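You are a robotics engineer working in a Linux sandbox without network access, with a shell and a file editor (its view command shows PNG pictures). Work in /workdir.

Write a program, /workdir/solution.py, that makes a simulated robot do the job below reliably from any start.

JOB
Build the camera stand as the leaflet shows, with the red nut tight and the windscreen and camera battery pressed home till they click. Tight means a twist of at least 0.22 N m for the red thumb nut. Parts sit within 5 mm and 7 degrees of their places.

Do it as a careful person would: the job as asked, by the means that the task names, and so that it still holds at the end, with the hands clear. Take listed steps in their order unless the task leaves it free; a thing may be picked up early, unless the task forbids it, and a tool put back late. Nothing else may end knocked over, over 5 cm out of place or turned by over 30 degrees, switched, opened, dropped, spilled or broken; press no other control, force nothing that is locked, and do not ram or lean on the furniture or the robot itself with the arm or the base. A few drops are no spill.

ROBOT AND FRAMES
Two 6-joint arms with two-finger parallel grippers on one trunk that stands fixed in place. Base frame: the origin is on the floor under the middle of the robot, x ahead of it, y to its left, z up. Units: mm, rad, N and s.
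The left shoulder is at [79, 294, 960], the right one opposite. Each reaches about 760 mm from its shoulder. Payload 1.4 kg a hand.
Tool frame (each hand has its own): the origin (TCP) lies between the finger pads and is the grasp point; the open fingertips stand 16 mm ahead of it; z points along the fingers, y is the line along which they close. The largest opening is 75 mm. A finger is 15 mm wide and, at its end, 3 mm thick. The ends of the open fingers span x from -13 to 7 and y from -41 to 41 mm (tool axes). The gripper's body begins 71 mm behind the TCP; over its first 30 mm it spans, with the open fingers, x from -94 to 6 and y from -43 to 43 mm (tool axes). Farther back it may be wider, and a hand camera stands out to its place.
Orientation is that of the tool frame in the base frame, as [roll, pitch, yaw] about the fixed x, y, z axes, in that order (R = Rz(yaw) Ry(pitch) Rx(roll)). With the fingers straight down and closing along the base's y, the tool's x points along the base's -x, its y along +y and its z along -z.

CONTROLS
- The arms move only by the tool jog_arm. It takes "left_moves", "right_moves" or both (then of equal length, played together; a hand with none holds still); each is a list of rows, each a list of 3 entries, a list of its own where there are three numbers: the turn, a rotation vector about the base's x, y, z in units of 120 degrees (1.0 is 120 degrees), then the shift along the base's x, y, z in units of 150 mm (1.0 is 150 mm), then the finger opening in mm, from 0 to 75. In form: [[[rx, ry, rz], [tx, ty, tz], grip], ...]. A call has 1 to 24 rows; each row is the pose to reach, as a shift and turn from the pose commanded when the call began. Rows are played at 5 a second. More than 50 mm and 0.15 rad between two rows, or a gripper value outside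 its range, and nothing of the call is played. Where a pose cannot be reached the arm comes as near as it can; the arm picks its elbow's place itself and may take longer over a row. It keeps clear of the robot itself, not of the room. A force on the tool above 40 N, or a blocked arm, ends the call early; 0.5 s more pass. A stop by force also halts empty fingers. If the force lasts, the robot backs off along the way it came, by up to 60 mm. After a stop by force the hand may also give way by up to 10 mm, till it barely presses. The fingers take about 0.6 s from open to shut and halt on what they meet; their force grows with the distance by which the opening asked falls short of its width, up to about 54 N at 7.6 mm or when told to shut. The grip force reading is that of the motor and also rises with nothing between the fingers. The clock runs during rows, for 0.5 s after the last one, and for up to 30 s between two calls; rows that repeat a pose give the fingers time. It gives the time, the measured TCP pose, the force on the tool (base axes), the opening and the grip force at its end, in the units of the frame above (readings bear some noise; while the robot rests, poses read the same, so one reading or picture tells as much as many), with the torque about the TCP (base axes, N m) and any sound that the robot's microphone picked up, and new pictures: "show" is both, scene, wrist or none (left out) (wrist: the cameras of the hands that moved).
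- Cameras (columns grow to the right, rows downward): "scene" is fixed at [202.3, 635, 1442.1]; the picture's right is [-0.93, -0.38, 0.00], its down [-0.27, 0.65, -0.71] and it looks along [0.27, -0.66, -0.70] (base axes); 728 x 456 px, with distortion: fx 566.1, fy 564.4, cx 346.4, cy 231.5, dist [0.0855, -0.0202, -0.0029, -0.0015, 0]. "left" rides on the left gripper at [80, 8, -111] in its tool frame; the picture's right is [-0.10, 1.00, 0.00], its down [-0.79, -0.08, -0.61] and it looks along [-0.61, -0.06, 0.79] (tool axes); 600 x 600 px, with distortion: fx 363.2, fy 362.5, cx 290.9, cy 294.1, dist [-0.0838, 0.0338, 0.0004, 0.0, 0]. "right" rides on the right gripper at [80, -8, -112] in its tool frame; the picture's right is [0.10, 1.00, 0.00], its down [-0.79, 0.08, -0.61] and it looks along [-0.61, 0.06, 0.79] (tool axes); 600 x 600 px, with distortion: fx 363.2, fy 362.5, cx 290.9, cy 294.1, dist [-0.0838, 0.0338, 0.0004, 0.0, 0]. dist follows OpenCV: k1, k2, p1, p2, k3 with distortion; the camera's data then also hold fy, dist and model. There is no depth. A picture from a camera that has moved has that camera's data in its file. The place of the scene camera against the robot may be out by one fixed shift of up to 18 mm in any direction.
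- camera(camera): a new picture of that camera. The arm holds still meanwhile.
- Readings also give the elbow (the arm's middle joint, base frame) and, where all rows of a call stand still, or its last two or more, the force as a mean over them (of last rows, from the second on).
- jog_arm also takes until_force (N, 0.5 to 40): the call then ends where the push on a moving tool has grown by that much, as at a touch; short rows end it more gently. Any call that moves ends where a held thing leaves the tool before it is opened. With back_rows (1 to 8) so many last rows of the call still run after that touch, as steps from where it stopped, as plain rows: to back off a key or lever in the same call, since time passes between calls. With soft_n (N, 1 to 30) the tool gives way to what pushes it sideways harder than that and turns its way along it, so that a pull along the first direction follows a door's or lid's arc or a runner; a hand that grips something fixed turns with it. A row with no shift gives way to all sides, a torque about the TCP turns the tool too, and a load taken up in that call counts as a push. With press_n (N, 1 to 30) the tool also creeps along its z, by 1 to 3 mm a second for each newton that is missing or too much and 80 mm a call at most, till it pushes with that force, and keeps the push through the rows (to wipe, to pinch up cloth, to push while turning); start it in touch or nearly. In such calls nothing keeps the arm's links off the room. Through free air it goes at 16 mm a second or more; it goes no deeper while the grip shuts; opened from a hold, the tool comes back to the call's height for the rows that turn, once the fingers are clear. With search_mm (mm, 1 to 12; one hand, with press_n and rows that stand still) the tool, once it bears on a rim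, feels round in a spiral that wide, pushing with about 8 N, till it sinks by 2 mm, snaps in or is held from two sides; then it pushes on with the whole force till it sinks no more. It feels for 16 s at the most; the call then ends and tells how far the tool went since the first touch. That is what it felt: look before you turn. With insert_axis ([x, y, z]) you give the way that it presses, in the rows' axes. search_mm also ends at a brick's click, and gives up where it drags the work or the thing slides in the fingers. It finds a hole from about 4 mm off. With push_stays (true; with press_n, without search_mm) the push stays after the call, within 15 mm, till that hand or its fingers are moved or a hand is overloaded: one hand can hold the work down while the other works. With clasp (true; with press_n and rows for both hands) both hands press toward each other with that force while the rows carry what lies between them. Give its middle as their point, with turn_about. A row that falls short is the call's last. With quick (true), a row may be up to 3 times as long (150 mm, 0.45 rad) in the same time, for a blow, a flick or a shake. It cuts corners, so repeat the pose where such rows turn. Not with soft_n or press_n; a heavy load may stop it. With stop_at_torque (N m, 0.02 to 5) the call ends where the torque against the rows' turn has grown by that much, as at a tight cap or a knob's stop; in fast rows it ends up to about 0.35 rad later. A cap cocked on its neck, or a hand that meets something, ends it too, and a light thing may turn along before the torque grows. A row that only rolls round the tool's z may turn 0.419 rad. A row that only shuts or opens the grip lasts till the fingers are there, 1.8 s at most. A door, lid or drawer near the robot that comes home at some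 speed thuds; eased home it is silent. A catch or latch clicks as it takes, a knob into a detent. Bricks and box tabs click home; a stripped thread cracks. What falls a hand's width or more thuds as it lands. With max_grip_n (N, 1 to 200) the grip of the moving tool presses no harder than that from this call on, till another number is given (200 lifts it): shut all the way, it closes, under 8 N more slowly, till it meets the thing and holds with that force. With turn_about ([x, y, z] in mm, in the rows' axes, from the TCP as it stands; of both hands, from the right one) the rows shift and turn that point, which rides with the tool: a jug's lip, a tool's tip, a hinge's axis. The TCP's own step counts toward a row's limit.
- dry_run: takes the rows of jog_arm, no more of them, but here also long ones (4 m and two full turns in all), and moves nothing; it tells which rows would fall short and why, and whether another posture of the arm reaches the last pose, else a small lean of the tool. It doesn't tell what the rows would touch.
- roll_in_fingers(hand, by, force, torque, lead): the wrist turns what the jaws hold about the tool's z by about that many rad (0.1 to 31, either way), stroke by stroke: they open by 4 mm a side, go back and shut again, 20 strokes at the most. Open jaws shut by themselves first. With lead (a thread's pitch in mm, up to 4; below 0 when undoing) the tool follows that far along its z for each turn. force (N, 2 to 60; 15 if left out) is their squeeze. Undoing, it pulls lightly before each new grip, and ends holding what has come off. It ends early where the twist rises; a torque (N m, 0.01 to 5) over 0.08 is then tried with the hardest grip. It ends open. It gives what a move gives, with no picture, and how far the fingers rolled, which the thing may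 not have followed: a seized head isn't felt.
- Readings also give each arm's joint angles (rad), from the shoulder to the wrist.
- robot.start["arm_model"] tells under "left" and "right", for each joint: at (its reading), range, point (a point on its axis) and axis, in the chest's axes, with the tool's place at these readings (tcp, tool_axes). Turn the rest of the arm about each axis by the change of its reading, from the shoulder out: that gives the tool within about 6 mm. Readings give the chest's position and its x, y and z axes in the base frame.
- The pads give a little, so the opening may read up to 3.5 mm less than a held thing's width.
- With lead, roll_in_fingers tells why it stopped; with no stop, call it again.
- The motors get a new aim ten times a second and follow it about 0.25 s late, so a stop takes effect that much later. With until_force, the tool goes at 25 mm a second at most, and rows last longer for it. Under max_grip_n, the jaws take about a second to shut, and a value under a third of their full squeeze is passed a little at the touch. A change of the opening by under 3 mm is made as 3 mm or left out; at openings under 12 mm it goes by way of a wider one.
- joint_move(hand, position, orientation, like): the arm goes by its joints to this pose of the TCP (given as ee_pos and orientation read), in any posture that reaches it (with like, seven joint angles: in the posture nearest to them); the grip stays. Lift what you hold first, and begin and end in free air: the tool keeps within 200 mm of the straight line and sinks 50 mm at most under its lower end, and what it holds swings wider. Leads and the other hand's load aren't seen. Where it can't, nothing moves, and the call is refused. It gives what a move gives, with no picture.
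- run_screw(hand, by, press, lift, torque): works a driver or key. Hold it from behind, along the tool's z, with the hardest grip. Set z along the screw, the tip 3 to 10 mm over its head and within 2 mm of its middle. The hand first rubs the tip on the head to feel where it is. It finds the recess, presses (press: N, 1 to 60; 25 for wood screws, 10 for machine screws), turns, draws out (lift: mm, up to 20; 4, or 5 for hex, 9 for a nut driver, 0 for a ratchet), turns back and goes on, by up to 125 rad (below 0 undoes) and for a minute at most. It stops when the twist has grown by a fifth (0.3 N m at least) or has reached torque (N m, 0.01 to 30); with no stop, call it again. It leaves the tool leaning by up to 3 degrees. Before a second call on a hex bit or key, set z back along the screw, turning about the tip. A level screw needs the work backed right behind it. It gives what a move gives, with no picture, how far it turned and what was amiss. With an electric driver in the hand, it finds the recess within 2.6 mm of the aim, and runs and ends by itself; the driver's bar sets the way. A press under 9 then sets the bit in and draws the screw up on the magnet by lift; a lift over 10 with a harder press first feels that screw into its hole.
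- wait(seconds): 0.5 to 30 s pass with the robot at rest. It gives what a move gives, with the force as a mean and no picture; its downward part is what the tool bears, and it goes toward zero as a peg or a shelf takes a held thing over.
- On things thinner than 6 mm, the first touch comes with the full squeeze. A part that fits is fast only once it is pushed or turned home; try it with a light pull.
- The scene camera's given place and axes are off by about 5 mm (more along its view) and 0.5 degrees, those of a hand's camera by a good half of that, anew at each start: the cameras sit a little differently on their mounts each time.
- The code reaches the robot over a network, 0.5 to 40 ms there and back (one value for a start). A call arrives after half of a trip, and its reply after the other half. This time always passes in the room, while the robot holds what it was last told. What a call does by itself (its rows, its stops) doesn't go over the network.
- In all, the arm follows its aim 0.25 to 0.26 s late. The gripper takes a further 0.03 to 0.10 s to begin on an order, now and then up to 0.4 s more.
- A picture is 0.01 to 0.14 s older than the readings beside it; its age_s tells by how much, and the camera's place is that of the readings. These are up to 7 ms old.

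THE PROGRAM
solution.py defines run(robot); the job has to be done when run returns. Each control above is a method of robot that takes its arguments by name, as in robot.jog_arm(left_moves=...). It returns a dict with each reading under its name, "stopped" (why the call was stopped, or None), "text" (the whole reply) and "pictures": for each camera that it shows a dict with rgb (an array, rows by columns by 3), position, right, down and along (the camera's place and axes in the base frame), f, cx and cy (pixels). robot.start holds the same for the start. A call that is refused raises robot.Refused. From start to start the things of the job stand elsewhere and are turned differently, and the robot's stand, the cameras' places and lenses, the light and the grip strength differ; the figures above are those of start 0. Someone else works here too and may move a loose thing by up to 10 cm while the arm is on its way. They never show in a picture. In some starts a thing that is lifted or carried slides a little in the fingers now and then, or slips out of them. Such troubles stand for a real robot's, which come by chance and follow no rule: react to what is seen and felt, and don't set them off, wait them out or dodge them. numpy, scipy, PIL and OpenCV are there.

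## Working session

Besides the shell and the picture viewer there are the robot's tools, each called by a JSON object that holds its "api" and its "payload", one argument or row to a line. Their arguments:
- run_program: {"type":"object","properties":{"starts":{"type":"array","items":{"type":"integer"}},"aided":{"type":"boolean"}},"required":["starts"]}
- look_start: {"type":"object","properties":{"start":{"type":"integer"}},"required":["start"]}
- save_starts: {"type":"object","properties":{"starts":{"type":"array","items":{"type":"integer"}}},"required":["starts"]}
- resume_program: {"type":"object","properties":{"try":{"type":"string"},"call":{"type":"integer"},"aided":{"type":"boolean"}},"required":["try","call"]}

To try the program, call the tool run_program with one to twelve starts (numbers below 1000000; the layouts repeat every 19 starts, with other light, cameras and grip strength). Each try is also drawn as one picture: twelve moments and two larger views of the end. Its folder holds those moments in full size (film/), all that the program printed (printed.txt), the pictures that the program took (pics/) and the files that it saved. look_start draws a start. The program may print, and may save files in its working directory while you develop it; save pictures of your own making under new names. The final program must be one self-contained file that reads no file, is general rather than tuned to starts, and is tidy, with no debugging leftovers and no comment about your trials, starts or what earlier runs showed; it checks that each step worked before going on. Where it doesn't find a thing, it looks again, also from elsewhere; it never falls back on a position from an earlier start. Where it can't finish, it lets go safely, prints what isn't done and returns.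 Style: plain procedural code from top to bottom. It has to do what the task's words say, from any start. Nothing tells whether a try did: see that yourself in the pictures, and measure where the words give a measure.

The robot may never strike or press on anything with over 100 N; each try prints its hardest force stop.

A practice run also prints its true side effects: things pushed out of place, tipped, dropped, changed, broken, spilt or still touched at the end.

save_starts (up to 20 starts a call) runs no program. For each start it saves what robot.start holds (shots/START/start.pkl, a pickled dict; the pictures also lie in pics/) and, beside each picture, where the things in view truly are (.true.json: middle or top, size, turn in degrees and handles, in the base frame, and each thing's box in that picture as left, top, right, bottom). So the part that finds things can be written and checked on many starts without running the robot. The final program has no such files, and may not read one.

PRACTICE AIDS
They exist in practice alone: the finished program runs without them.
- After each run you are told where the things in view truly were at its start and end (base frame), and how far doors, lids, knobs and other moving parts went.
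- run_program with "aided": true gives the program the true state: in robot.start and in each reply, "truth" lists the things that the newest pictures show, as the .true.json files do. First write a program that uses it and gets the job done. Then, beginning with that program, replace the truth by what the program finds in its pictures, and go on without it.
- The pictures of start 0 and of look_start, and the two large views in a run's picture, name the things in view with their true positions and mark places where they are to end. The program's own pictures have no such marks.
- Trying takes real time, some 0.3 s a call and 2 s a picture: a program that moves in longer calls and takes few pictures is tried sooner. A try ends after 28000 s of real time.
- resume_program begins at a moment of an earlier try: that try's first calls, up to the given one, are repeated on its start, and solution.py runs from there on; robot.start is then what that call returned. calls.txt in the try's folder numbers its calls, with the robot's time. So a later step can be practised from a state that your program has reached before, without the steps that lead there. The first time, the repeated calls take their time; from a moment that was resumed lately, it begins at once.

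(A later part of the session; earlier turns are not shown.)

```bash
cd /workdir && sed -n 1121,1640p solution.py
```

```text
        trial = copy(hand)
        trial.kit = kit_pose(hand) @ frame((*middle, 0)) @ spin(Z, heading) @ frame((-np.mean(GREEN[:2]), 0, 0))
        rough = copy(V)
        rough.tone = cv2.merge([200 * green] * 3)
        expect(trial, rough)
        settle([rough], [body(patch, np.eye(4))], (20, 15, 10, 6, 4, 3, 2, 1.5),
               [body(gripper(hand.width, True), np.eye(4), hand.name)])
        learn(trial, rough)
        job.hands[hand.name] = trial
        fitted = look(job, trial, V)
        if fitted.share > 0.6:
            return fitted
        job.hands[hand.name] = hand
    return None


def find_kit(job, name):
    """Lets one hand look over the table till it has the plate well in view."""
    for x, y in ((0, 0), (0, 0), (0, 130), (0, -130), (-90, 0), (90, 0), (0, 250), (0, -250)):
        hand = job.hands[name]
        patch = carry(frame((x - 20, y, PLATE_TOP)), square(50, 80, 0))
        travel(job, hand, viewpoint(job, hand, patch, (400, 450), from_above), WIDEST)
        V = snap(job, hand)
        fit_mount(hand, V)
        V = fit_plate(job, hand, V)
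        if V:
            return V
    raise Trouble("the stand plate is not to be found")


# ---------------------------------------------------------------- finding the parts

WORK_AREA = (-200, 225, -480, 480)
LOOKOUTS = ((130, -100), (130, 130), (-110, 0), (-110, 200), (-120, -200), (40, 300), (40, -300), (-100, 380),
            (-100, -380), (170, -330))
LOW_THINGS = solid([box(-330, 330, -450, 450, 0, 70)])
HUES = {"red": (-6, 20), "orange": (-53, 15), "yellow": (-78, 13), "blue": (138, 25)}
PAST_THE_EDGE = box(-600, -186, -900, 900, -60, TABLE_TOP)
PLAIN = {"silver": 75, "white": 151}  # These are told from what lies round them, within so many pixels.
RESTING, HINTED = (3, 3, 2, 5, 5, 8), (1.5, 1.5, 2, 2, 2, 3)


def colour_map(V, colour):
    """From 1 where the picture has this colour to -1 where it has not."""
    if colour not in V.maps:
        r, g, b = np.log((V.rgb + 4) / (V.white + 4).astype(np.float32)).transpose(2, 0, 1)
        strength, light = np.hypot(r - g, b - g), np.maximum(np.maximum(r, g), b)
        if colour in HUES:
            hue, width = HUES[colour]
            off_hue = np.abs(np.degrees(np.arctan2(b - g, r - g)) - hue)
            value = np.minimum((strength - 0.33) / 0.1, (width - off_hue) / 6)
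        elif colour == "dark":
            value = np.minimum((-0.45 - light) / 0.15, np.where(covers_green(V), 1, (0.3 - strength) / 0.08))
        elif colour == "light":
            value = np.maximum((light + 0.6) / 0.12, (strength - 0.17) / 0.06)
        else:
            plate = region(V, KIT.pieces[2]) > 0
            usual = cv2.medianBlur(np.clip(80 * light * ~plate + 160, 0, 255).astype(np.uint8), PLAIN[colour])
            odd = light - (usual - 160.0) / 80
            odd = np.maximum(np.abs(odd) if colour == "silver" else odd,
                             cv2.medianBlur(np.uint8(100 * np.minimum(strength, 2)), 75) / 300)
            value = np.minimum((np.where(plate, (light + 0.95) / 3, odd) - 0.1) / 0.06, (0.25 - strength) / 0.08)
            value = np.where(covers_green(V), 1, value)
        V.maps[colour] = np.clip(value, -1, 1).astype(np.float32)
    return V.maps[colour]


def outline(V, piece, pose):
    """The outline of a convex piece in the picture, or None."""
    corners = np.vstack([piece["low"], piece["high"]]) if "low" in piece else piece["edges"][:, 0]
    points = carry(inv(lens_pose(V)) @ pose, corners)
    points = points[points[:, 2] > 20]
    return cv2.convexHull(np.round(project(V, points)).astype(np.int32)) if len(points) > 2 else None


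def region(V, piece):
    """1 where the picture shows a large fixed piece, else 0."""
    edge = np.concatenate([np.linspace(a, b, 12) for a, b in piece["edges"][:, :2]])
    image, polygon = np.zeros(V.rgb.shape[:2], np.float32), outline(V, dict(edges=edge[:, None]), np.eye(4))
    return image if polygon is None else cv2.fillConvexPoly(image, polygon, 1)


def covers_green(V):
    """Where something hides the plate's green patch, even if it has a green sheen from it."""
    inside = cv2.erode(region(V, KIT.pieces[0]), np.ones((5, 5))) > 0
    green = cv2.GaussianBlur(np.log((V.rgb[..., 1] + 4) / (V.rgb[..., 0] + 4)), (0, 0), 1)
    return inside & (green < 0.85 * np.median(np.r_[green[inside & (green > 0.5)], 0.8]))


def unexplained(V, colour, others):
    """1 where the picture may show a part of this colour, 0 where something known stands."""
    mask = np.ones(V.rgb.shape[:2], np.float32)
    if colour not in HUES:
        plate = region(V, KIT.pieces[2])
        mask = (1 - region(V, PAST_THE_EDGE)) * (1 - region(V, LEAFLET.pieces[0])) * (1 - plate)
        mask = np.maximum(mask, cv2.erode(plate, np.ones((3, 3))) if colour in PLAIN else region(V, KIT.pieces[0]))
    known = [(p, np.eye(4)) for p in KIT.pieces[3:]]
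    for piece, pose in known + [(p, body_pose(V, b)) for b in V.robot + others for p in b.shape.pieces]:
        polygon = outline(V, piece, pose) if "planes" in piece else None
        if polygon is not None:
            cv2.fillConvexPoly(mask, polygon, 0)
    return np.maximum(cv2.erode(mask, np.ones((5, 5))), colour in HUES and colour_map(V, colour) > 0.9)


def figure(V, S, pose):
    """The part as the view would show it: 1 for its colour, 2 for its patch; and where that cut-out lies."""
    eye = carry(inv(pose), lens_pose(V)[:3, 3])
    polygons = [(outline(V, p, pose), 1 if "planes" in p else 2) for p in S.pieces if p.get("colour") == S.colour
                or p.get("colour") == S.patch and (unit(eye - p["edges"][:, 0]) * p["edges"][:, 2]).sum(1).max() > 0.15]
    if any(polygon is None for polygon, _ in polygons):
        return None, None
    x, y, width, height = cv2.boundingRect(np.vstack([polygon for polygon, _ in polygons]))
    if max(width, height) > 900:
        return None, None
    drawing = np.zeros((height, width), np.uint8)
    for polygon, value in polygons:
        cv2.fillConvexPoly(drawing, polygon - (x, y), value)
    return drawing, np.array([x, y])


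def cut_out(image, corner, shape_):
    return cv2.warpAffine(image, np.c_[np.eye(2), -corner], shape_[::-1], flags=cv2.INTER_NEAREST)


def colour_match(V, S, pose, mask):
    """For the part's body and its patch, the area (mm2) of the right colour less the rest; and the whole area."""
    drawing, corner = figure(V, S, pose)
    if drawing is None:
        return 0.0, 0.0, 0.0
    weight = cut_out(mask, corner, drawing.shape) * (np.linalg.norm(
        carry(pose, S.middle) - lens_pose(V)[:3, 3]) / V.lens[0, 0]) ** 2
    return *((cut_out(colour_map(V, colour), corner, drawing.shape) * weight)[drawing == value].sum()
             for value, colour in ((1, S.colour), (2, S.patch))), weight[drawing > 0].sum()


def seeds(S, views, masks):
    """The places with most of the part's colour, each after the view that shows it best and its mask."""
    grid = level_grid(WORK_AREA, 5, carry(S.rests[0], S.core)[2])
    flat = grid.reshape(-1, 3)
    images = [(colour_map(V, S.colour) + 0.7 + 2 * covers_green(V) * (S.colour not in HUES)) * mask
              for V, mask in zip(views, masks)]
    maps = [(sample(cv2.GaussianBlur(image, (0, 0), 9), pixels(V, flat))
             * in_sight(V, flat, [])).reshape(grid.shape[:2]) for V, image in zip(views, images)]
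    total = np.sum(maps, 0) * ~within(TRAY_AREA, grid, -10) * np.where(grid[..., 0] > BOARD[1], 0.6, 1)
    for _ in range(5):
        k = np.unravel_index(total.argmax(), total.shape)
        if total[k] < 0.25:
            return
        total[np.linalg.norm(grid - grid[k], axis=2) < 45] = 0
        best = np.argmax([m[k] / np.linalg.norm(lens_pose(V)[:3, 3] - grid[k]) ** 0.3 for m, V in zip(maps, views)])
        yield views[best], masks[best], grid[k]


def guesses(S, V, mask, seed, floor=ground):
    """For each side that the part can lie on, the ways in which its outline best covers its colour near a seed."""
    evidence, level, spot, kept = colour_map(V, S.colour) * mask, float(floor(seed)), pixels(V, seed), []
    patch = np.maximum(evidence, colour_map(V, S.patch) * mask * 0.5)
    for rest in S.rests:
        found = []
        for yaw in range(0, 360, 10):
            pose = spin(Z, yaw) @ rest
            core = carry(pose, S.core)
            drawing, corner = figure(V, S, frame(on_level(V, spot, level + core[2])[0] - core) @ pose)
            if drawing is None:
                continue
            pad = max(drawing.shape) * 2 // 3
            window = np.add(drawing.shape, 2 * pad).tolist()
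            stencils = ((np.float32(drawing == 1), evidence), (np.float32(drawing == 2), patch))
            match = sum(cv2.matchTemplate(cut_out(image, corner - pad, window), stencil, cv2.TM_CCORR)
                        for stencil, image in stencils if stencil.any())
            _, score, _, shift = cv2.minMaxLoc(match)
            there = on_level(V, spot + shift - pad, level + core[2])[0]
            found.append((score, frame(there - core + (floor(there) - level) * Z) @ pose))
        best = []
        for score, pose in sorted(found, key=lambda f: -f[0]):
            if len(best) < 4 and all(differ(S, pose, T, 15, 35) for _, T in best):
                best.append((score, pose))
        kept += best
    return [pose for score, pose in kept if score > 0.4 * max(score for score, _ in kept)]


def nearest_turn(S, pose, aim):
    """Of the poses in which the part looks as in this one, the one turned most like aim."""
    best = max((pose @ T for T in S.turns), key=lambda T: np.trace(T[:3, :3].T @ aim[:3, :3]))
    if S.round:
        D = best[:3, :3].T @ aim[:3, :3]
        best = best @ spin(Z, np.degrees(np.arctan2(D[1, 0] - D[0, 1], D[0, 0] + D[1, 1])))
    return best


def offset(S, pose, aim):
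    """How many mm and degrees a part is from where it should be."""
    pose = nearest_turn(S, pose, aim)
    return np.linalg.norm(carry(pose, S.middle) - carry(aim, S.middle)), size(apart(pose, aim))[1]


def twins(S, pose):
    """The other poses in which the part's coloured body fills the same room."""
    found = [pose]
    for T in S.twins:
        if all(differ(S, pose @ T, other, 6, 25) for other in found) and carry(pose @ T, S.corners)[:, 2].min() > -15:
            found.append(pose @ T)
    return found[1:]


def jostled(S, pose, seed):
    """Some poses near to this one."""
    core = frame(carry(pose, S.core))
    steps = np.random.default_rng(seed).normal(size=(6, 6)) * [4, 4, 4, 0.1 + 0.08 * seed, 0.1 + 0.08 * seed, 0.2]
    return [nudge(core, step) @ inv(core) @ pose for step in steps]


def differ(S, A, B, mm, degrees):
    shift, angle = offset(S, A, B)
    return shift > mm or angle > degrees


def depth_in_ground(S, pose):
    corners = carry(pose, S.corners)
    return (ground(corners, -3) - corners[:, 2]).max()


def grounded(S, pose):
    """The pose, raised if need be till no corner lies under the ground."""
    return raised(pose, np.clip(depth_in_ground(S, pose), 0, 4))


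def is_borne(S, pose, others):
    """Whether a part could stay at this pose: it rests on something and cuts into nothing but a hole's walls."""
    points = carry(pose, S.skin)
    gaps = np.min([distance(F, points) for F in FIXTURES]
                  + [distance(b.shape, carry(inv(b.pose), points)) for b in others], 0)
    cuts = (points[:, 2] - ground(points, -3)).min() < -3 or gaps.min() < -3 and abs(pose[2, 2]) < 0.95
    feet = points[np.minimum(gaps, points[:, 2] - ground(points, 3)) < 3, :2].astype(np.float32)
    return not cuts and len(feet) > 0 and cv2.pointPolygonTest(cv2.convexHull(feet), carry(pose, S.core)[:2], True) > -6


def hollow_match(V, S, pose, others):
    """For a part that is open at the bottom only: from 1 if the end in view fits that to -1 if it does not."""
    facing = unit(carry(inv(pose), lens_pose(V)[:3, 3]) - S.middle)[2]
    end = np.vstack([ring(radius, 24, 2 * S.middle[2] * (facing > 0)) for radius in range(1, 11)])
    blockers = [(b.shape, body_pose(V, b), 1) for b in [*V.robot, *others, body(KIT, np.eye(4))]]
    clear = in_sight(V, carry(pose, end), blockers)
    if abs(facing) < 0.45 or clear.mean() < 0.7:
        return 0
    light = np.log(sample(V.rgb, pixels(V, carry(pose, end[clear])))[:, 0] + 4)
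    slope = np.c_[end[clear, :2], np.ones(len(light))]
    uneven = np.std(light - slope @ np.linalg.lstsq(slope, light, rcond=None)[0])
    return -np.sign(facing) * np.clip(2 * np.log(uneven / 0.105 + 1e-3), -1, 1)


def rate(S, pose, views, masks, others, spread=RESTING):
    """Fits a guess to the views that show it and tells how well it agrees with them."""
    used = [k for k, V in enumerate(views) if in_sight(V, carry(pose, S.skin[::20]), [
        (b.shape, body_pose(V, b), 0) for b in V.robot]).mean() > 0.3]
    b = body(S, pose, spread=spread)
    b.score, b.share, b.match, b.patch, b.area, b.seen, b.borne = -np.inf, 0, 0, 0, 0, 0, False
    if used:
        settle([copy(views[k]) for k in used], [b], (4, 3, 3, 2, 1.5, 1, 1), [body(KIT, np.eye(4)), *others])
        match, b.patch, b.area = np.sum([colour_match(views[k], S, b.pose, masks[k]) for k in used], 0)
        usual_poses = [np.eye(4)] + [S.rests[0] @ T for T in S.turns]
        usual = any(np.abs(T[2, :3] - b.pose[2, :3]).max() < 0.5 for T in usual_poses)
        sunk = np.clip(depth_in_ground(S, b.pose) - 2, 0, 6)
        b.match, b.pose = (match + b.patch) / max(b.area, 1), grounded(S, b.pose)
        b.borne = is_borne(S, b.pose, others)
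        b.score = (b.met - 0.38 * b.seen + match / (40 if S.colour in PLAIN else 12) + b.patch / 12
                   + (10 + 0.02 * b.seen) * (int(usual) + 2 * int(b.borne) - sunk))
    return b


def plausible(b):
    if distance(LEAFLET, carry(b.pose, b.shape.middle)[None])[0] < -3:
        return False
    if b.shape.colour in PLAIN:
        return (b.patch > -20 and (b.area > 300 or b.spread == HINTED)
                and (b.seen > 50 and b.share > 0.68 if b.borne else b.seen > 150 and b.share > 0.85))
    return b.seen > 30 and any(b.share > share and b.match > match
                               for share, match in ((0.55, 0.25), (0.72, -0.3), (0.88, -0.6)))


def search(job, name, views, hints, first_new=0):
    """The ways in which all the views allow the part to lie, at the hints or in the new views; the best first."""
    S, others = PARTS[name], things_as_seen(job, [], (name,))
    masks = [unexplained(V, S.colour, others) for V in views]

    def rated(poses, spread=RESTING):
        return sorted((rate(S, pose, views, masks, others, spread) for pose in poses), key=lambda b: -b.score)

    def improved(b):
        for again in range(3):
            if b.share > 0.4 and (b.share < 0.75 or not b.borne):
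                b = max(b, *rated(jostled(S, b.pose, again)), key=lambda b: b.score)
        return b

    found = rated(hints, HINTED)
    found += map(improved, found[:1])
    for seed in seeds(S, views[first_new:], masks[first_new:]):
        if any(plausible(b) and b.share > 0.72 and b.borne and (b.match > 0.1 or S.colour in PLAIN) for b in found):
            break
        first = rated(guesses(S, *seed))
        for b in map(improved, first[:3]):
            found += [b, *rated(twins(S, b.pose))]
        found += first[3:]
    found = sorted(filter(plausible, found), key=lambda b: -b.score)
    return [b for k, b in enumerate(found) if all(differ(S, b.pose, o.pose, 6, 25) for o in found[:k])]


def holder_poses(S):
    return [frame(S.holder[:3]) @ T for T in about_z(4 if len(S.turns) == 1 else 1)] if S.holder else []


def perched(job, name, V):
    """The ways in which a brightly coloured part that missed its seat may lie on top of the stand."""
    S, seat = PARTS[name], seat_of(job, name)[:3, 3]
    if S.colour not in HUES:
        return []
    mask = unexplained(V, S.colour, things_as_seen(job, [], (name,)))
    return [pose for top in (seat, seat + S.depth * Z) for pose in guesses(S, V, mask, top, lambda _: top[2])]


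def adopt(job, name, found):
    """Enters a part at its likeliest pose, along with the rival poses."""
    S, best = PARTS[name], found[0]
    job.things[name] = body(S, best.pose)
    job.things[name].rivals = ([(0, best.pose @ T) for T in either_way_up(2 * S.middle[2])] if S.hollow else
                               [(b.score, b.pose) for b in found])


def hunt(job, name, views=()):
    """Looks for a part where it was last seen and then all over the table, and makes sure from a second side."""
    if name in job.things:
        forget(job, name)
    S, views, hints, spots = PARTS[name], list(views), holder_poses(PARTS[name]), [np.r_[spot, 50] for spot in LOOKOUTS]
    at_seat = False
    if name in job.lost:
        last = carry(job.lost[name], S.middle)
        hints += [job.lost[name], raised(job.lost[name], ground(last) - carry(job.lost[name], S.corners)[:, 2].min())]
        spots = [np.r_[last[:2], min(last[2], 50)], *sorted(spots, key=lambda spot: np.linalg.norm(spot - last))]
        at_seat = is_due(job, name) and np.linalg.norm((last - carry(seat_of(job, name), S.middle))[:2]) < 40
    if at_seat:
        hints += [raised(seat_of(job, name), height) @ spin(axis, lean) for height in np.arange(0, S.rim + 4, 5)
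                  for axis, lean in ((X, 0), (X, 8), (X, -8), (Y, 8), (Y, -8))]
        spots.insert(0, carry(seat_of(job, name), S.middle))
    for spot in spots:
        job.things["unknown"] = body(LOW_THINGS, np.eye(4))
        try:
            views.append(look_at(job, square(20, 20, spot[2], spot), (300, 350, 400, 250),
                                 from_above if spot[2] <= 50 else aslant))
            if at_seat and spot is spots[0]:
                hints += perched(job, name, views[-1])
            found = search(job, name, views, hints, -1)
            for _ in range(2):
                if not found:
                    break
                adopt(job, name, found)
                core = carry(found[0].pose, S.core)
                sight = unit(lens_pose(views[-1])[:3, 3] - core)
                views.append(look_at(job, carry(found[0].pose, S.skin[::40]), (250, 300, 350),
                                     lambda back: aslant(back) + 3 * np.abs(back @ sight - 0.75), (name,)))
                found = search(job, name, views, [b.pose for b in found[:3]] + hints, -2)
                if found and np.linalg.norm(carry(found[0].pose, S.core) - core) < 30:
                    return adopt(job, name, found)
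        except Trouble as trouble:
            print(f"while looking for the {name}: {trouble}")
        finally:
            del job.things["unknown"]
        job.things.pop(name, None)
    raise Trouble(f"the {name} is not to be found")


# ---------------------------------------------------------------- choosing grasps

FINGERTIP, APPROACH, REGRASP, FREE_LIFT = 15.7, 45.0, 3.0, 30.0

# The least leeway in the joints (rad) and room (mm) for a grasp that is planned, and for one that is already made.
PLANNED, MADE = (0.07, 3.5), (0.02, 2.0)


def backed(T, length):
    return T @ frame((0, 0, -length))


def opened(width, by=15):
    return min(width + by, WIDEST)


def grasps_of(S):
    """The tool poses, in the part's frame, in which the fingers hold the part and touch it nowhere else."""
    if not hasattr(S, "grasps"):
        rows = []
        for point, axis, width, cost in S.grips:
            across = np.roll(axis, 1)
            middle = frame(point, np.c_[np.cross(axis, across), axis, across])
            shut, wide = gripper(width + 1), gripper(opened(width))
            for angle, flip, (beyond, extra) in product(range(0, 360, 15), (0, 180), ((13, 0), (8, 0.2), (3, 0.7))):
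                T = backed(middle @ spin(Y, angle) @ spin(Z, flip), FINGERTIP - beyond)
                points = carry(inv(T), S.skin[::2])
                passed = np.vstack([points, points + 20 * Z])
                if distance(shut, points).min() > 0 and distance(wide, passed).min() > 2.5:
                    rows.append((T, width, cost + extra))
        S.grasps = grasp_list(*zip(*rows))
    return S.grasps


def grasp_list(poses, widths, costs, limits=PLANNED):
    return SimpleNamespace(poses=np.array(poses), widths=np.array(widths, float), costs=np.array(costs, float),
                           limits=limits)


def tire_of(S, grasp):
    """Makes a grasp dearer each time that it is used, so that the hands never go round in circles."""
    grasps = grasps_of(S)
    grasps.costs += 1.5 * np.any([alike(grasps.poses, T @ grasp, 12, 10) for T in S.turns], 0)


def lowest(tools):
    return (tools[:, 2, :3] @ OUTERMOST.T).min(1) + tools[:, 2, 3]


def tool_costs(hand, tools, widths, lift, solids, by=15, limits=PLANNED):
    """What it costs to come to these tool poses from behind and to rise from them; inf where it cannot be done."""
    costs = np.full(len(tools), np.inf)
    i = np.flatnonzero((tools[:, 2, 2] < 0.5) & (lowest(tools) > TABLE_TOP))
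    postures = [postures_for(hand, T) for T in (tools[i], backed(tools[i], APPROACH), raised(tools[i], lift))]
    margin = np.min([leeway(q) for q in postures], 0)
    postures.append((2 * postures[0] + postures[1]) / 3)
    for width in set(widths[i[margin > limits[0]]]):
        for k in batches(np.flatnonzero((margin > limits[0]) & (widths[i] == width)), 400):
            if solids is None:
                free = room(spread_over(tools[i[k]], gripper(opened(width, by)).corners), [])
            else:
                free = np.min([clearance(hand, q[k], solids, opened(width, by)) for q in postures]
                              + [clearance(hand, postures[0][k], solids, width) + 3], 0)
            costs[i[k]] = np.where(free > limits[1], np.interp(margin[k], (0.07, 0.15, 0.3), (1.4, 0.45, 0))
                                   + 0.2 * np.maximum(0, 7 - free), np.inf)
    for T in hand.shunned:
        costs += 2.5 * alike(tools, T, 60, 22)
    return costs + 0.6 * np.maximum(0, 0.2 + SIDE[hand.name] * tools[:, 1, 2])


def access(hand, S, grasps, pose, lift, solids=None, by=15):
    """What each grasp costs with the part at this pose, and the turn of the part that suits it best."""
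    turns = np.array(S.turns)
    tools = (pose @ turns[:, None] @ grasps.poses).reshape(-1, 4, 4)
    costs = tool_costs(hand, tools, np.tile(grasps.widths, len(turns)), lift, solids, by, grasps.limits)
    costs = costs.reshape(len(turns), -1)
    return costs.min(0), turns[costs.argmin(0)]


def is_due(job, name):
    """Whether all the parts that come before this one are in."""
    return job.done >= set(list(PARTS)[:list(PARTS).index(name)])


def seat_of(job, name):
    S = PARTS[name]
    return S.seat if S.base == "kit" else job.things[S.base].pose @ S.seat


def lift_for(job, name):
    """How far a part has to rise to be clear of its holder or its seat."""
    S, pose = PARTS[name], job.things[name].pose
    if S.holder and np.linalg.norm(carry(pose, S.middle)[:2] - S.holder[:2]) < 10 and abs(pose[2, 2]) > 0.9:
        return S.holder[3] + 18
    if is_due(job, name) and offset(S, pose, seat_of(job, name))[0] < S.depth + 5:
        return S.depth + 18
    return FREE_LIFT


def free_spots(job, name, count):
    """Level spots on the plate or the board that are far from all else, the best first."""
    left, reach = job.hands["left"], min(PARTS[name].radius, 50) + 6
    spots = level_grid(BOARD, 10, 0).reshape(-1, 3)
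    spots[:, 2] = ground(spots)
    spots = spots[within(PLATE, spots, -reach) | (within(BOARD, spots, -reach) & ~within(PLATE, spots, reach))]
    free = room(spots[:, None] + np.outer([15, 60, 120, 170], Z), obstacles(job, left, (name,), False), 110, False)
    out_of_the_way = np.linalg.norm(carry(kit_pose(left), spots)[:, :2] - (370, 0), axis=1)
    score, found = np.where(free > 0.6 * reach, free - 0.25 * out_of_the_way, -np.inf), []
    while len(found) < count and score.max() > -np.inf:
        found.append(spots[score.argmax()])
        score[np.linalg.norm(spots - found[-1], axis=1) < 440 / count] = -np.inf
    return found


def resting_poses(job, name, rests, count=4):
    """Poses in which the part lies on level ground at a free spot."""
    poses = [frame(spot) @ T @ rest for spot in free_spots(job, name, count) for rest in rests for T in about_z(12)]
    points = spread_over(np.reshape(poses, (-1, 4, 4)), PARTS[name].skin[::8])
    free = room(points, obstacles(job, job.hands["left"], (name,), False), floor=False)
    sunk = (ground(points, 3) - points[..., 2]).max(1)
    return [pose for pose, fits in zip(poses, (free > 10) & (sunk < 1)) if fits]


def meeting_poses(job, S):
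    """Poses over the table in which a part might be passed from hand to hand."""
    chance, count = np.random.default_rng(0), 40000
    poses = np.tile(np.eye(4), (count, 1, 1))
    poses[:, :3, :3] = Rotation.random(count, chance).as_matrix()
    poses[:, :3, 3] = chance.uniform((-155, -240, 60), (-70, 240, 220), (count, 3))
    poses[:, 1, 3] -= kit_pose(job.hands["left"])[1, 3]
    return poses @ frame(-S.middle)


def hand_gaps(giver, width, takers):
    """The gap between one gripper that holds a part and the other as it comes to each of these grasps."""
    gaps = np.zeros(len(takers.poses))
    for taker_width in set(takers.widths):
        k = takers.widths == taker_width
        poses = np.concatenate([inv(giver) @ backed(takers.poses[k], length) for length in (0, 20)])
        first, second = opened(width, 10), opened(taker_width, 12)
        both_ways = [room(spread_over(T, gripper_skin(one)[::3]), [(gripper(other), np.eye(4))], 25, False)
                     for T, one, other in ((poses, second, first), (inv(poses), first, second))]
        gaps[k] = np.reshape(both_ways, (4, -1)).min(0)
    return gaps


def varied(grasps, costs, count):
    """The cheapest grasps that are not much like each other."""
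    costs, chosen = costs.copy(), []
    while len(chosen) < count and costs.min() < np.inf:
```

```bash
cd /workdir && sed -n 1641,2060p solution.py
```

```text
        chosen.append(costs.argmin())
        costs[alike(grasps.poses, grasps.poses[chosen[-1]], 7, 18)] = np.inf
    return chosen


def meeting_costs(hand, meetings, grasp):
    """What it costs a hand to hold a part with this grasp at each of the meeting poses."""
    costs, way = np.full(len(meetings), np.inf), meetings[:, :3, :3] @ grasp[:3, 2]
    i = np.flatnonzero((way[:, 0] > -0.6) & (way[:, 1] * SIDE[hand.name] < 0.3) & (way[:, 2] < 0.5))
    tools = meetings[i] @ grasp
    margin = leeway(postures_for(hand, tools))
    i, tools, margin = i[margin > 0.08], tools[margin > 0.08], margin[margin > 0.08]
    margin = np.minimum(margin, leeway(postures_for(hand, backed(tools, APPROACH))))
    costs[i] = np.where((margin > 0.08) & (lowest(tools) > 20), 3 * np.maximum(0, 0.3 - margin), np.inf)
    return costs


def handovers(job, S, giver, held, chosen, grasps, values):
    """Ways to pass a part on from the chosen grasps, each a cost, both grasps and the meeting pose."""
    taker = job.hands[OTHER[giver.name]]
    turns = S.turns[::max(1, len(S.turns) // 4)]
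    good = varied(grasps, values + grasps.costs, 100 // len(turns))
    if not good or not chosen:
        return []
    takers = grasp_list([T @ grasps.poses[k] for k in good for T in turns], np.repeat(grasps.widths[good], len(turns)),
                        np.repeat((values + grasps.costs)[good], len(turns)))
    meetings, ways = meeting_poses(job, S), []
    taking = np.array([meeting_costs(taker, meetings, T) for T in takers.poses])
    for k in chosen:
        giving = meeting_costs(giver, meetings, held.poses[k]) + 0.002 * meetings[:, 2, 3]
        i = np.flatnonzero(giving < np.inf)
        gaps = hand_gaps(held.poses[k], held.widths[k], takers)
        crowding = np.where(gaps > 5, 0.1 * np.maximum(0, 20 - gaps), np.inf)
        costs = taking[:, i] + giving[i] + (takers.costs + crowding)[:, None]
        ways += [(costs[j, m] + REGRASP, k, takers.poses[j], takers.widths[j], meetings[i[m]])
                 for j, m in np.argwhere(costs < min(costs.min(initial=99) + 1.5, 99))]
    return sorted(ways, key=lambda way: way[0])


def seating_costs(job, name, grasps):
    S = PARTS[name]
    return {hand.name: access(hand, S, grasps, raised(seat_of(job, name), S.slack), S.depth + 20 - S.slack,
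                              obstacles(job, hand, (name,), False), 8) for hand in job.hands.values()}


def with_regrasp(job, name, grasps, values, wanted):
    """What finishing costs from each grasp if the part may first be set down or handed over once more."""
    S, better = PARTS[name], {side: costs.copy() for side, costs in values.items()}
    for pose in resting_poses(job, name, S.rests[:S.firm]):
        costs = {side: access(hand, S, grasps, pose, FREE_LIFT)[0] for side, hand in job.hands.items()}
        onward = min((costs[side] + grasps.costs + values[side]).min() for side in HANDS) + REGRASP
        better = {side: np.minimum(better[side], costs[side] + onward) for side in HANDS}
    for side, hand in job.hands.items():
        chosen = varied(grasps, wanted[side], 60)
        for cost, k, *_ in handovers(job, S, hand, grasps, chosen, grasps, values[OTHER[side]]):
            better[side][k] = min(better[side][k], cost)
    return better


def slants(tools):
    """Changes to tool poses that a part lying free forgives, each with its cost: leans, swings, a shallow grip."""
    upward = tools[:, 2, :3]
    steps = [(np.tile(np.r_[0, 0, 0, np.radians(lean), 0, 0], (len(tools), 1)), 2) for lean in (6, -6)]
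    steps += [(np.c_[0 * upward, np.radians(swing) * upward], 2 + abs(swing) / 10) for swing in (10, -10, 20, -20)]
    rise = np.clip(ground(tools[:, :3, 3], 45) + 1.3 - lowest(tools), 0, 5.5)
    steps += [(np.c_[upward * rise[:, None], 0 * upward], 3)]
    for step, cost in steps:
        changes = np.tile(np.eye(4), (len(tools), 1, 1))
        changes[:, :3, 3], changes[:, :3, :3] = step[:, :3], Rotation.from_rotvec(step[:, 3:]).as_matrix()
        yield changes, cost


def picking_costs(job, name, hand, grasps):
    """For each grasp: what picking the part up costs, its turn for that, and a slant that helps the hand to reach."""
    b, solids, lift = job.things[name], obstacles(job, hand, (name,), False), lift_for(job, name)
    turns = np.array(b.shape.turns)
    tools, widths = (b.pose @ turns[:, None] @ grasps.poses).reshape(-1, 4, 4), np.tile(grasps.widths, len(turns))
    costs, changes = tool_costs(hand, tools, widths, lift, solids), np.tile(np.eye(4), (len(tools), 1, 1))
    for change, extra in slants(tools) if lift == FREE_LIFT else ():
        i = np.flatnonzero(costs == np.inf)
        costs[i], changes[i] = tool_costs(hand, tools[i] @ change[i], widths[i], lift, solids) + extra, change[i]
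    costs = costs.reshape(len(turns), -1)
    best = costs.argmin(0)
    return costs.min(0) + grasps.costs, turns[best], changes.reshape(len(turns), -1, 4, 4)[best, np.arange(len(best))]


def choose_pick(job, name):
    """The hand, the grasp, its width and the slant with which to pick a part up; None if no hand can."""
    b, S = job.things[name], PARTS[name]
    grasps = grasps_of(S)
    if S.round and abs(b.pose[2, 2]) < 0.9:
        b.pose = b.pose @ spin(Z, np.degrees(np.arctan2(b.pose[2, 1], b.pose[2, 0])))
    picks = {side: picking_costs(job, name, hand, grasps) for side, hand in job.hands.items()}
    first = {side: picks[side][0] for side in HANDS}
    if min(costs.min() for costs in first.values()) == np.inf:
        return None
    values = {side: costs for side, (costs, _) in seating_costs(job, name, grasps).items()}
    for regrasps in range(3):
        totals = {side: first[side] + np.minimum(values[side], 5 * REGRASP) for side in HANDS}
        side = min(HANDS, key=lambda side: totals[side].min())
        k = totals[side].argmin()
        if totals[side][k] < REGRASP * (regrasps + 1.5) or regrasps == 2:
            break
        values = with_regrasp(job, name, grasps, values,
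                              {side: np.minimum(first[side], grasps.costs + 20) for side in HANDS})
    b.pose = b.pose @ picks[side][1][k]
    return job.hands[side], grasps.poses[k], grasps.widths[k], picks[side][2][k]


def pinches(S, pose, count):
    """Random tool poses whose fingers close within 45 degrees of one of a part's grips; their widths and angles."""
    chance = np.random.default_rng(0)
    grips = [(carry(pose @ T, point), (pose @ T)[:3, :3] @ axis, width)
             for T in S.turns for point, axis, width, _ in S.grips]
    chosen = chance.integers(len(grips), size=count)
    points, axes, widths = (np.array(column, float) for column in zip(*grips))
    turns = Rotation.random(count, chance)
    angles = np.degrees(np.arccos(np.minimum(np.abs((axes[chosen] * turns.apply(Y)).sum(1)), 1)))
    keep = np.flatnonzero((angles < 45) & (turns.apply(Z)[:, 2] < -0.3))
    tools, chosen = np.tile(np.eye(4), (len(keep), 1, 1)), chosen[keep]
    tools[:, :3, :3] = turns[keep].as_matrix()
    tools[:, :3, 3] = (points[chosen] + np.cross(axes[chosen], chance.normal(size=(len(keep), 3)) * 6)
                       - tools[:, :3, 2] * chance.uniform(3, 13, (len(keep), 1)))
    return tools, widths[chosen], angles[keep]


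def choose_pinch(job, name):
    """A hand, a grasp and a width that are too crude to build with, but will do to lift a part."""
    b = job.things[name]
    tools, widths, angles = pinches(b.shape, b.pose, 400000)
    costs = np.array([tool_costs(hand, tools, widths, FREE_LIFT, None) for hand in job.hands.values()]) + angles / 20
    order = np.argwhere(costs < np.inf)[np.argsort(costs[costs < np.inf])]
    solids = {side: obstacles(job, hand, (name,), False) for side, hand in job.hands.items()}
    for side, k in ((HANDS[h], k) for h, k in order):
        points = carry(inv(tools[k]) @ b.pose, b.shape.skin)
        held = points[(np.abs(points[:, 0]) < 5) & (points[:, 2] < FINGERTIP - 2.5) & (points[:, 2] > -10), 1]
        if (len(held) > 3 and np.ptp(held) > widths[k] - 1 and abs(held.min() + held.max()) < 8
                and distance(gripper(opened(widths[k])), np.vstack([points, points + 20 * Z])).min() > 2
                and tool_costs(job.hands[side], tools[[k]], widths[[k]], FREE_LIFT, solids[side])[0] < np.inf):
            return job.hands[side], inv(b.pose) @ tools[k], widths[k]
    raise Trouble(f"no hand can get at the {name}")


# ---------------------------------------------------------------- picking up, passing on and setting down

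# Spreads: by about how many mm and degrees a part may differ from where it is thought to be.
IN_HAND, SLID, SWUNG = (4, 0.5, 4, 1.5, 8, 1.5), (8, 1, 8, 3, 18, 3), (6, 1, 6, 3, 12, 3)
OFFERED = (3, 3, 3, 2, 2, 2)
SEATED, SETTLING, STANDING = (0.4, 0.4, 1.5, 0.7, 0.7, 1.5), (1.5, 1.5, 6, 2.5, 3.5, 2.5), (0.4, 0.4, 1, 1, 1, 3)
COARSE, FINE = (10, 8, 6, 4, 3, 2, 1.5, 1, 1), (5, 4, 3, 2, 1.5, 1, 1, 0.8, 0.8)


def squashed(S, axis, ratio):
    """A soft shape pressed flatter along an axis."""
    A, S = np.eye(3) + (ratio - 1) * np.outer(axis, axis), copy(S)
    planes = np.c_[S.planes[:, :3] @ inv(A), S.planes[:, 3]]
    S.planes = planes / np.linalg.norm(planes[:, :3], axis=1, keepdims=True)
    S.P, S.tangent, S.N1, S.N2 = S.P @ A, unit(S.tangent @ A), unit(S.N1 @ inv(A)), unit(S.N2 @ inv(A))
    return S


def shape_now(job, b):
    hand = job.hands.get(b.hand)
    return squashed(b.shape, b.pose[1, :3], (hand.width + 0.5) / hand.held_width) if hand and b.shape.give else b.shape


def swung(pose):
    """The poses in the tool frame that a held part can come to by swinging between the fingertips."""
    return [frame(8 * Z) @ spin(Y, angle) @ frame(-8 * Z) @ pose for angle in range(15, 360, 15)]


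def best_start(views, b, others, hints):
    """Puts a body where its edges fit best: at its own pose, a hint, somewhere near or, if small and held, tilted."""
    steps = np.random.default_rng(0).normal(size=(15, 6)) * np.r_[b.spread[:3], np.radians(b.spread[3:])] * 1.8
    middle, best = frame(carry(b.pose, b.shape.middle)), None
    angles = (12, -12, 24, -24, 36, -36) if b.hand and b.shape.radius < 39 else ()
    tilted = [middle @ spin(Y, angle) @ inv(middle) @ b.pose for angle in angles]
    nearby = [nudge(b.pivot, step) @ inv(b.pivot) @ b.pose for step in steps]
    for k, pose in enumerate([b.pose, *hints, *tilted, *nearby]):
        trial = body(b.shape, pose, b.hand, b.spread, b.pivot)
        settle([copy(V) for V in views], [trial], COARSE, others)
        trial.score = trial.met - 0.5 * trial.seen - 8 * (k > len(hints))
        best = trial if best is None or trial.score > best.score else best
        if k >= len(hints) and best.share > (0.86 if k < len(hints) + len(tilted) else 0.72):
            break
    b.pose = best.pose


def observe(job, hands, spreads):
    """Looks with these hands' cameras and fits the named things, each within its spread, and the hands together."""
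    views = [look(job, hand) for hand in hands]
    own = [V.hand for V in views]
    bodies = {}
    for name, spread in spreads.items():
        b = job.things[name]
        pose = place_of(job, b)
        bodies[name] = (body(shape_now(job, b), b.pose, b.hand, spread, np.eye(4)) if b.hand in own else
                        body(shape_now(job, b), pose, None, spread, pose if spread in (SEATED, SETTLING) else None))
    others = [body(KIT, np.eye(4)), *things_as_seen(job, views, spreads)]
    for name, b in bodies.items():
        hints = ([nearest_turn(b.shape, seat_of(job, name), b.pose)] if b.spread == SETTLING else
                 swung(b.pose) if b.spread == SWUNG else [])
        best_start(views, b, others + [o for o in bodies.values() if o is not b], hints)
    settle(views, list(bodies.values()), FINE, others)
    for name, b in bodies.items():
        b.hidden = b.seen <= 25
        b.good = b.share > 0.55 and not b.hidden
    if all(b.good or b.hidden for b in bodies.values()):
        for hand, V in zip(hands, views):
            learn(hand, V)
    for name, b in bodies.items():
        old = job.things[name]
        if b.good:
            pose = nearest_turn(b.shape, b.pose, old.pose if b.hand == old.hand else place_of(job, old))
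            pose = grounded(b.shape, pose) if b.spread == RESTING else pose
            old.pose = pose if b.hand == old.hand else inv(tool_pose(job.hands[old.hand])) @ pose
    return views, bodies


def take(job, hand, name, grasp, width, slant=np.eye(4), excess=3):
    """Shuts the fingers on a part that lies about or that the other hand holds."""
    b = job.things[name]
    giver, known, planned = job.hands.get(b.hand), b.pose, place_of(job, b) @ grasp @ slant
    travel(job, hand, backed(planned, APPROACH), opened(width))
    spread = OFFERED if giver else RESTING if lift_for(job, name) == FREE_LIFT else STANDING
    if not observe(job, [hand], {name: spread})[1][name].good or not giver and offset(b.shape, b.pose, known)[0] > 8:
        if giver:
            observe(job, [hand, giver], {name: SWUNG})
        raise Trouble(f"the {name} is not where it was")
    pose = place_of(job, b) @ grasp @ slant
    if leeway(postures_for(hand, pose))[0] < 0.03:
        pose = frame(pose[:3, 3], planned[:3, :3])
    glide(job, hand, backed(pose, 20), hold=2)
    glide(job, hand, pose, 5, hold=2)
    miss = size(apart(tool_pose(hand), pose))[0]
    if miss > 6:
        raise Trouble(f"the {hand.name} hand met something on its way to the {name}")
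    if miss > 1.5 or slant[:3, 3].any():
        glide(job, hand, raised(pose, -2.5 * slant[:3, 3].any()), 5)
    tire_of(b.shape, grasp)
    set_grip(job, hand, 0, max_grip_n=b.shape.squeeze if width > 6 else 200)
    if not max(width - 4 - b.shape.give, 1) < hand.width < width + excess:
        raise Trouble(f"the {hand.name} hand did not get hold of the {name}")
    b.pose, b.hand = inv(grasp @ frame(slant[:3, 3])), hand.name
    hand.load, hand.held_width = name, width
    if giver:
        back_off(job, giver)


def back_off(job, hand):
    """Opens the fingers a little and draws them back."""
    hand.load = None
    set_grip(job, hand, opened(hand.held_width, 9), max_grip_n=200)
    withdraw(job, hand, backed(tool_pose(hand), APPROACH), 8)


def let_go(job, hand):
    b = job.things[hand.load]
    b.pose, b.hand = place_of(job, b), None
    back_off(job, hand)


def check_hold(job, hand):
    """Finds how the part lies in the fingers."""
    if not any(observe(job, [hand], {hand.load: spread})[1][hand.load].good for spread in (IN_HAND, SLID)):
        observe(job, [hand], {hand.load: SWUNG})
        raise Trouble(f"the {hand.load} does not show in the {hand.name} hand")


def weigh_rivals(job, name, views):
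    """Lets these views speak for or against each of the ways in which a part might lie."""
    b, S, others = job.things[name], PARTS[name], things_as_seen(job, [], (name,))
    masks = [unexplained(V, S.colour, others) for V in views]
    fits = [rate(S, pose, views, masks, others) for _, pose in b.rivals]
    gains = [40 * hollow_match(views[0], S, fit.pose, others) if S.hollow else fit.score for fit in fits]
    b.rivals = [(score + gain, pose) for (score, pose), gain in zip(b.rivals, gains)]
    b.rivals.sort(key=lambda rival: -rival[0])
    b.pose = b.rivals[0][1]
    return any(plausible(fit) for fit in fits)


def make_sure(job, name):
    """Looks at a part from close by till it is clear which way round it lies."""
    b, S, taken = job.things[name], PARTS[name], []
    while len(b.rivals) > 1 and b.rivals[1][0] > 0.96 * b.rivals[0][0] - 45 and len(taken) < 4:
        faces = np.array([pose[:3, :3] @ S.telltale for _, pose in b.rivals[:2]]).T
        V = look_at(job, carry(b.pose, S.skin[::40]), (170, 210, 260), lambda back: 4 * (
            1 - (back @ faces).max(1)) + sum(2 * (back @ old > 0.9) for old in taken), (name,))
        taken.append(unit(lens_pose(V)[:3, 3] - carry(b.pose, S.middle)))
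        if not weigh_rivals(job, name, [V]):
            raise Trouble(f"the {name} is not where it was")
    b.rivals = []


def put_aside(job, hand):
    """Lays the held part down on a free spot: on one of its sides if the hand can do that, else as it hangs."""
    name, b = hand.load, job.things[hand.load]
    S, hanging = b.shape, frame(R=place_of(job, b)[:3, :3])
    hanging = frame(-carry(hanging, S.middle) * [1, 1, 0] - carry(hanging, S.corners)[:, 2].min() * Z) @ hanging
    poses = [pose @ T for pose in resting_poses(job, name, S.rests[:max(S.firm, 1)], 6) for T in S.turns]
    poses += resting_poses(job, name, [hanging], 6)
    tools = np.reshape([raised(pose, height) @ inv(b.pose) for height in (3, 10, 25) for pose in poses], (-1, 4, 4))
    widths, solids = np.full(len(tools), hand.held_width), obstacles(job, hand, (), False)
    for k in np.flatnonzero(tool_costs(hand, tools, widths, 60, None, 10) < np.inf):
        if tool_costs(hand, tools[[k]], widths[[k]], 60, solids, 10)[0] < np.inf:
            park(job, job.hands[OTHER[hand.name]])
            travel(job, hand, raised(tools[k], 60))
            glide(job, hand, raised(tools[k], -2), 4, may_stop=True, until_force=15)
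            return let_go(job, hand)
    raise Trouble(f"there is no place to lay the {name} down")


def fetch(job, name):
    """Takes a part out of a tight spot and lays it down where there is more room."""
    hand, grasp, width = choose_pinch(job, name)
    park(job, job.hands[OTHER[hand.name]])
    take(job, hand, name, grasp, width, excess=12)
    glide(job, hand, raised(tool_pose(hand), FREE_LIFT), 6)
    put_aside(job, hand)
    hunt(job, name)


def pick_up(job, name):
    """Lifts a part with the grasp that leads best to its seat, or else fetches it out to where that can be done."""
    make_sure(job, name)
    pick, lift = choose_pick(job, name), lift_for(job, name)
    if pick is None:
        return fetch(job, name)
    hand, grasp, width, slant = pick
    park(job, job.hands[OTHER[hand.name]])
    take(job, hand, name, grasp, width, slant)
    glide(job, hand, raised(tool_pose(hand), lift), 6)
    check_hold(job, hand)


def present_grasp(job, name):
    b = job.things[name]
    return grasp_list([inv(b.pose)], [job.hands[b.hand].held_width], [0], MADE)


def set_down(job, hand, pose):
    b = job.things[hand.load]
    travel(job, hand, raised(pose, 25) @ inv(b.pose))
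    check_hold(job, hand)
    glide(job, hand, raised(pose, 8) @ inv(b.pose), hold=2)
    glide(job, hand, raised(pose, -1) @ inv(b.pose), 3)
    let_go(job, hand)
    b.pose = pose


def hand_over(job, giver, grasp, width, meeting):
    name, taker = giver.load, job.hands[OTHER[giver.name]]
    park(job, taker)
    travel(job, giver, meeting @ inv(job.things[name].pose))
    check_hold(job, giver)
    take(job, taker, name, grasp, width)
    park(job, giver)
    check_hold(job, taker)


def meeting_is_free(job, name, grasp, meeting):
    """Whether both arms have room at a meeting."""
    b = job.things[name]
    giver, taker = job.hands[b.hand], job.hands[OTHER[b.hand]]
    given, taken = (np.concatenate([postures_for(hand, backed(T, length)) for length in (0, APPROACH)])
                    for hand, T in ((giver, meeting @ inv(b.pose)), (taker, meeting @ grasp)))
    return (clearance(giver, given, obstacles(job, giver, (name,), False), WIDEST, load_skin(job, giver)).min() > 20
            and clearance(taker, taken, obstacles(job, taker, (name,), False), WIDEST).min() > 20
            and clearance(taker, taken, arm_solids(giver, given[0])[1:], WIDEST).min() > 25
            and clearance(giver, given, arm_solids(taker, taken[0])[1:], WIDEST).min() > 25)


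def regrasp(job, name):
    """Sets the held part down or passes it to the other hand, whichever brings it nearer to its seat."""
    S, hand = PARTS[name], job.hands[job.things[name].hand]
    grasps, held, lying_about = grasps_of(S), present_grasp(job, name), resting_poses(job, name, S.rests[:S.firm])
    values = {side: costs for side, (costs, _) in seating_costs(job, name, grasps).items()}
    solids = {side: obstacles(job, job.hands[side], (name,), False) for side in HANDS}
    for _ in range(3):
        downs = []
        for pose in lying_about:
            (cost,), (turned,) = access(hand, S, held, pose, FREE_LIFT, solids[hand.name], 10)
            if cost < np.inf:
                onward = min((access(job.hands[side], S, grasps, pose, FREE_LIFT, solids[side])[0]
                              + grasps.costs + values[side]).min() for side in HANDS)
                downs.append((cost + REGRASP + onward, pose @ turned))
        cost, pose = min(downs, key=lambda down: down[0], default=(np.inf, None))
        ways = handovers(job, S, hand, held, [0], grasps, values[OTHER[hand.name]])
        for passing, _, grasp, width, meeting in ways[:300]:
            if passing + 0.5 < cost and meeting_is_free(job, name, grasp, meeting):
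                return hand_over(job, hand, grasp, width, meeting)
        if cost < np.inf:
            return set_down(job, hand, pose)
        values = with_regrasp(job, name, grasps, values, {side: grasps.costs for side in HANDS})
    put_aside(job, hand)
    hunt(job, name)


# ---------------------------------------------------------------- putting the parts in

def watch(job, hand, name):
    """Sets the free hand's camera to see the seat from aside, if it can; gives the hands that see it."""
    S, watcher, tool = PARTS[name], job.hands[OTHER[hand.name]], tool_pose(hand)
    entry = raised(seat_of(job, name), S.depth)
    sight = unit((tool @ hand.mount)[:3, 3] - entry[:3, 3])
    keep_off = [(grown(part_of_arm, 22), pose)
                for T in (tool, raised(tool, -S.depth - 20), backed(raised(tool, -S.depth - 20), APPROACH))
                for part_of_arm, pose in arm_solids(hand, postures_for(hand, T)[0], WIDEST)]
    try:
        travel(job, watcher, viewpoint(
            job, watcher, carry(entry, np.vstack([ring(8, 6, 3), ring(8, 6, 15)])), (190, 230, 280, 340),
            lambda back: 2.5 * np.abs(back @ sight) + 2 * np.abs(back[:, 2] - 0.42), (name,), keep_off), WIDEST)
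    except Trouble:
        park(job, watcher)
        return [hand]
    return [hand, watcher]


def with_base(name, spread):
    return ({PARTS[name].base: SEATED} if PARTS[name].base in PARTS else {}) | {name: spread}
```

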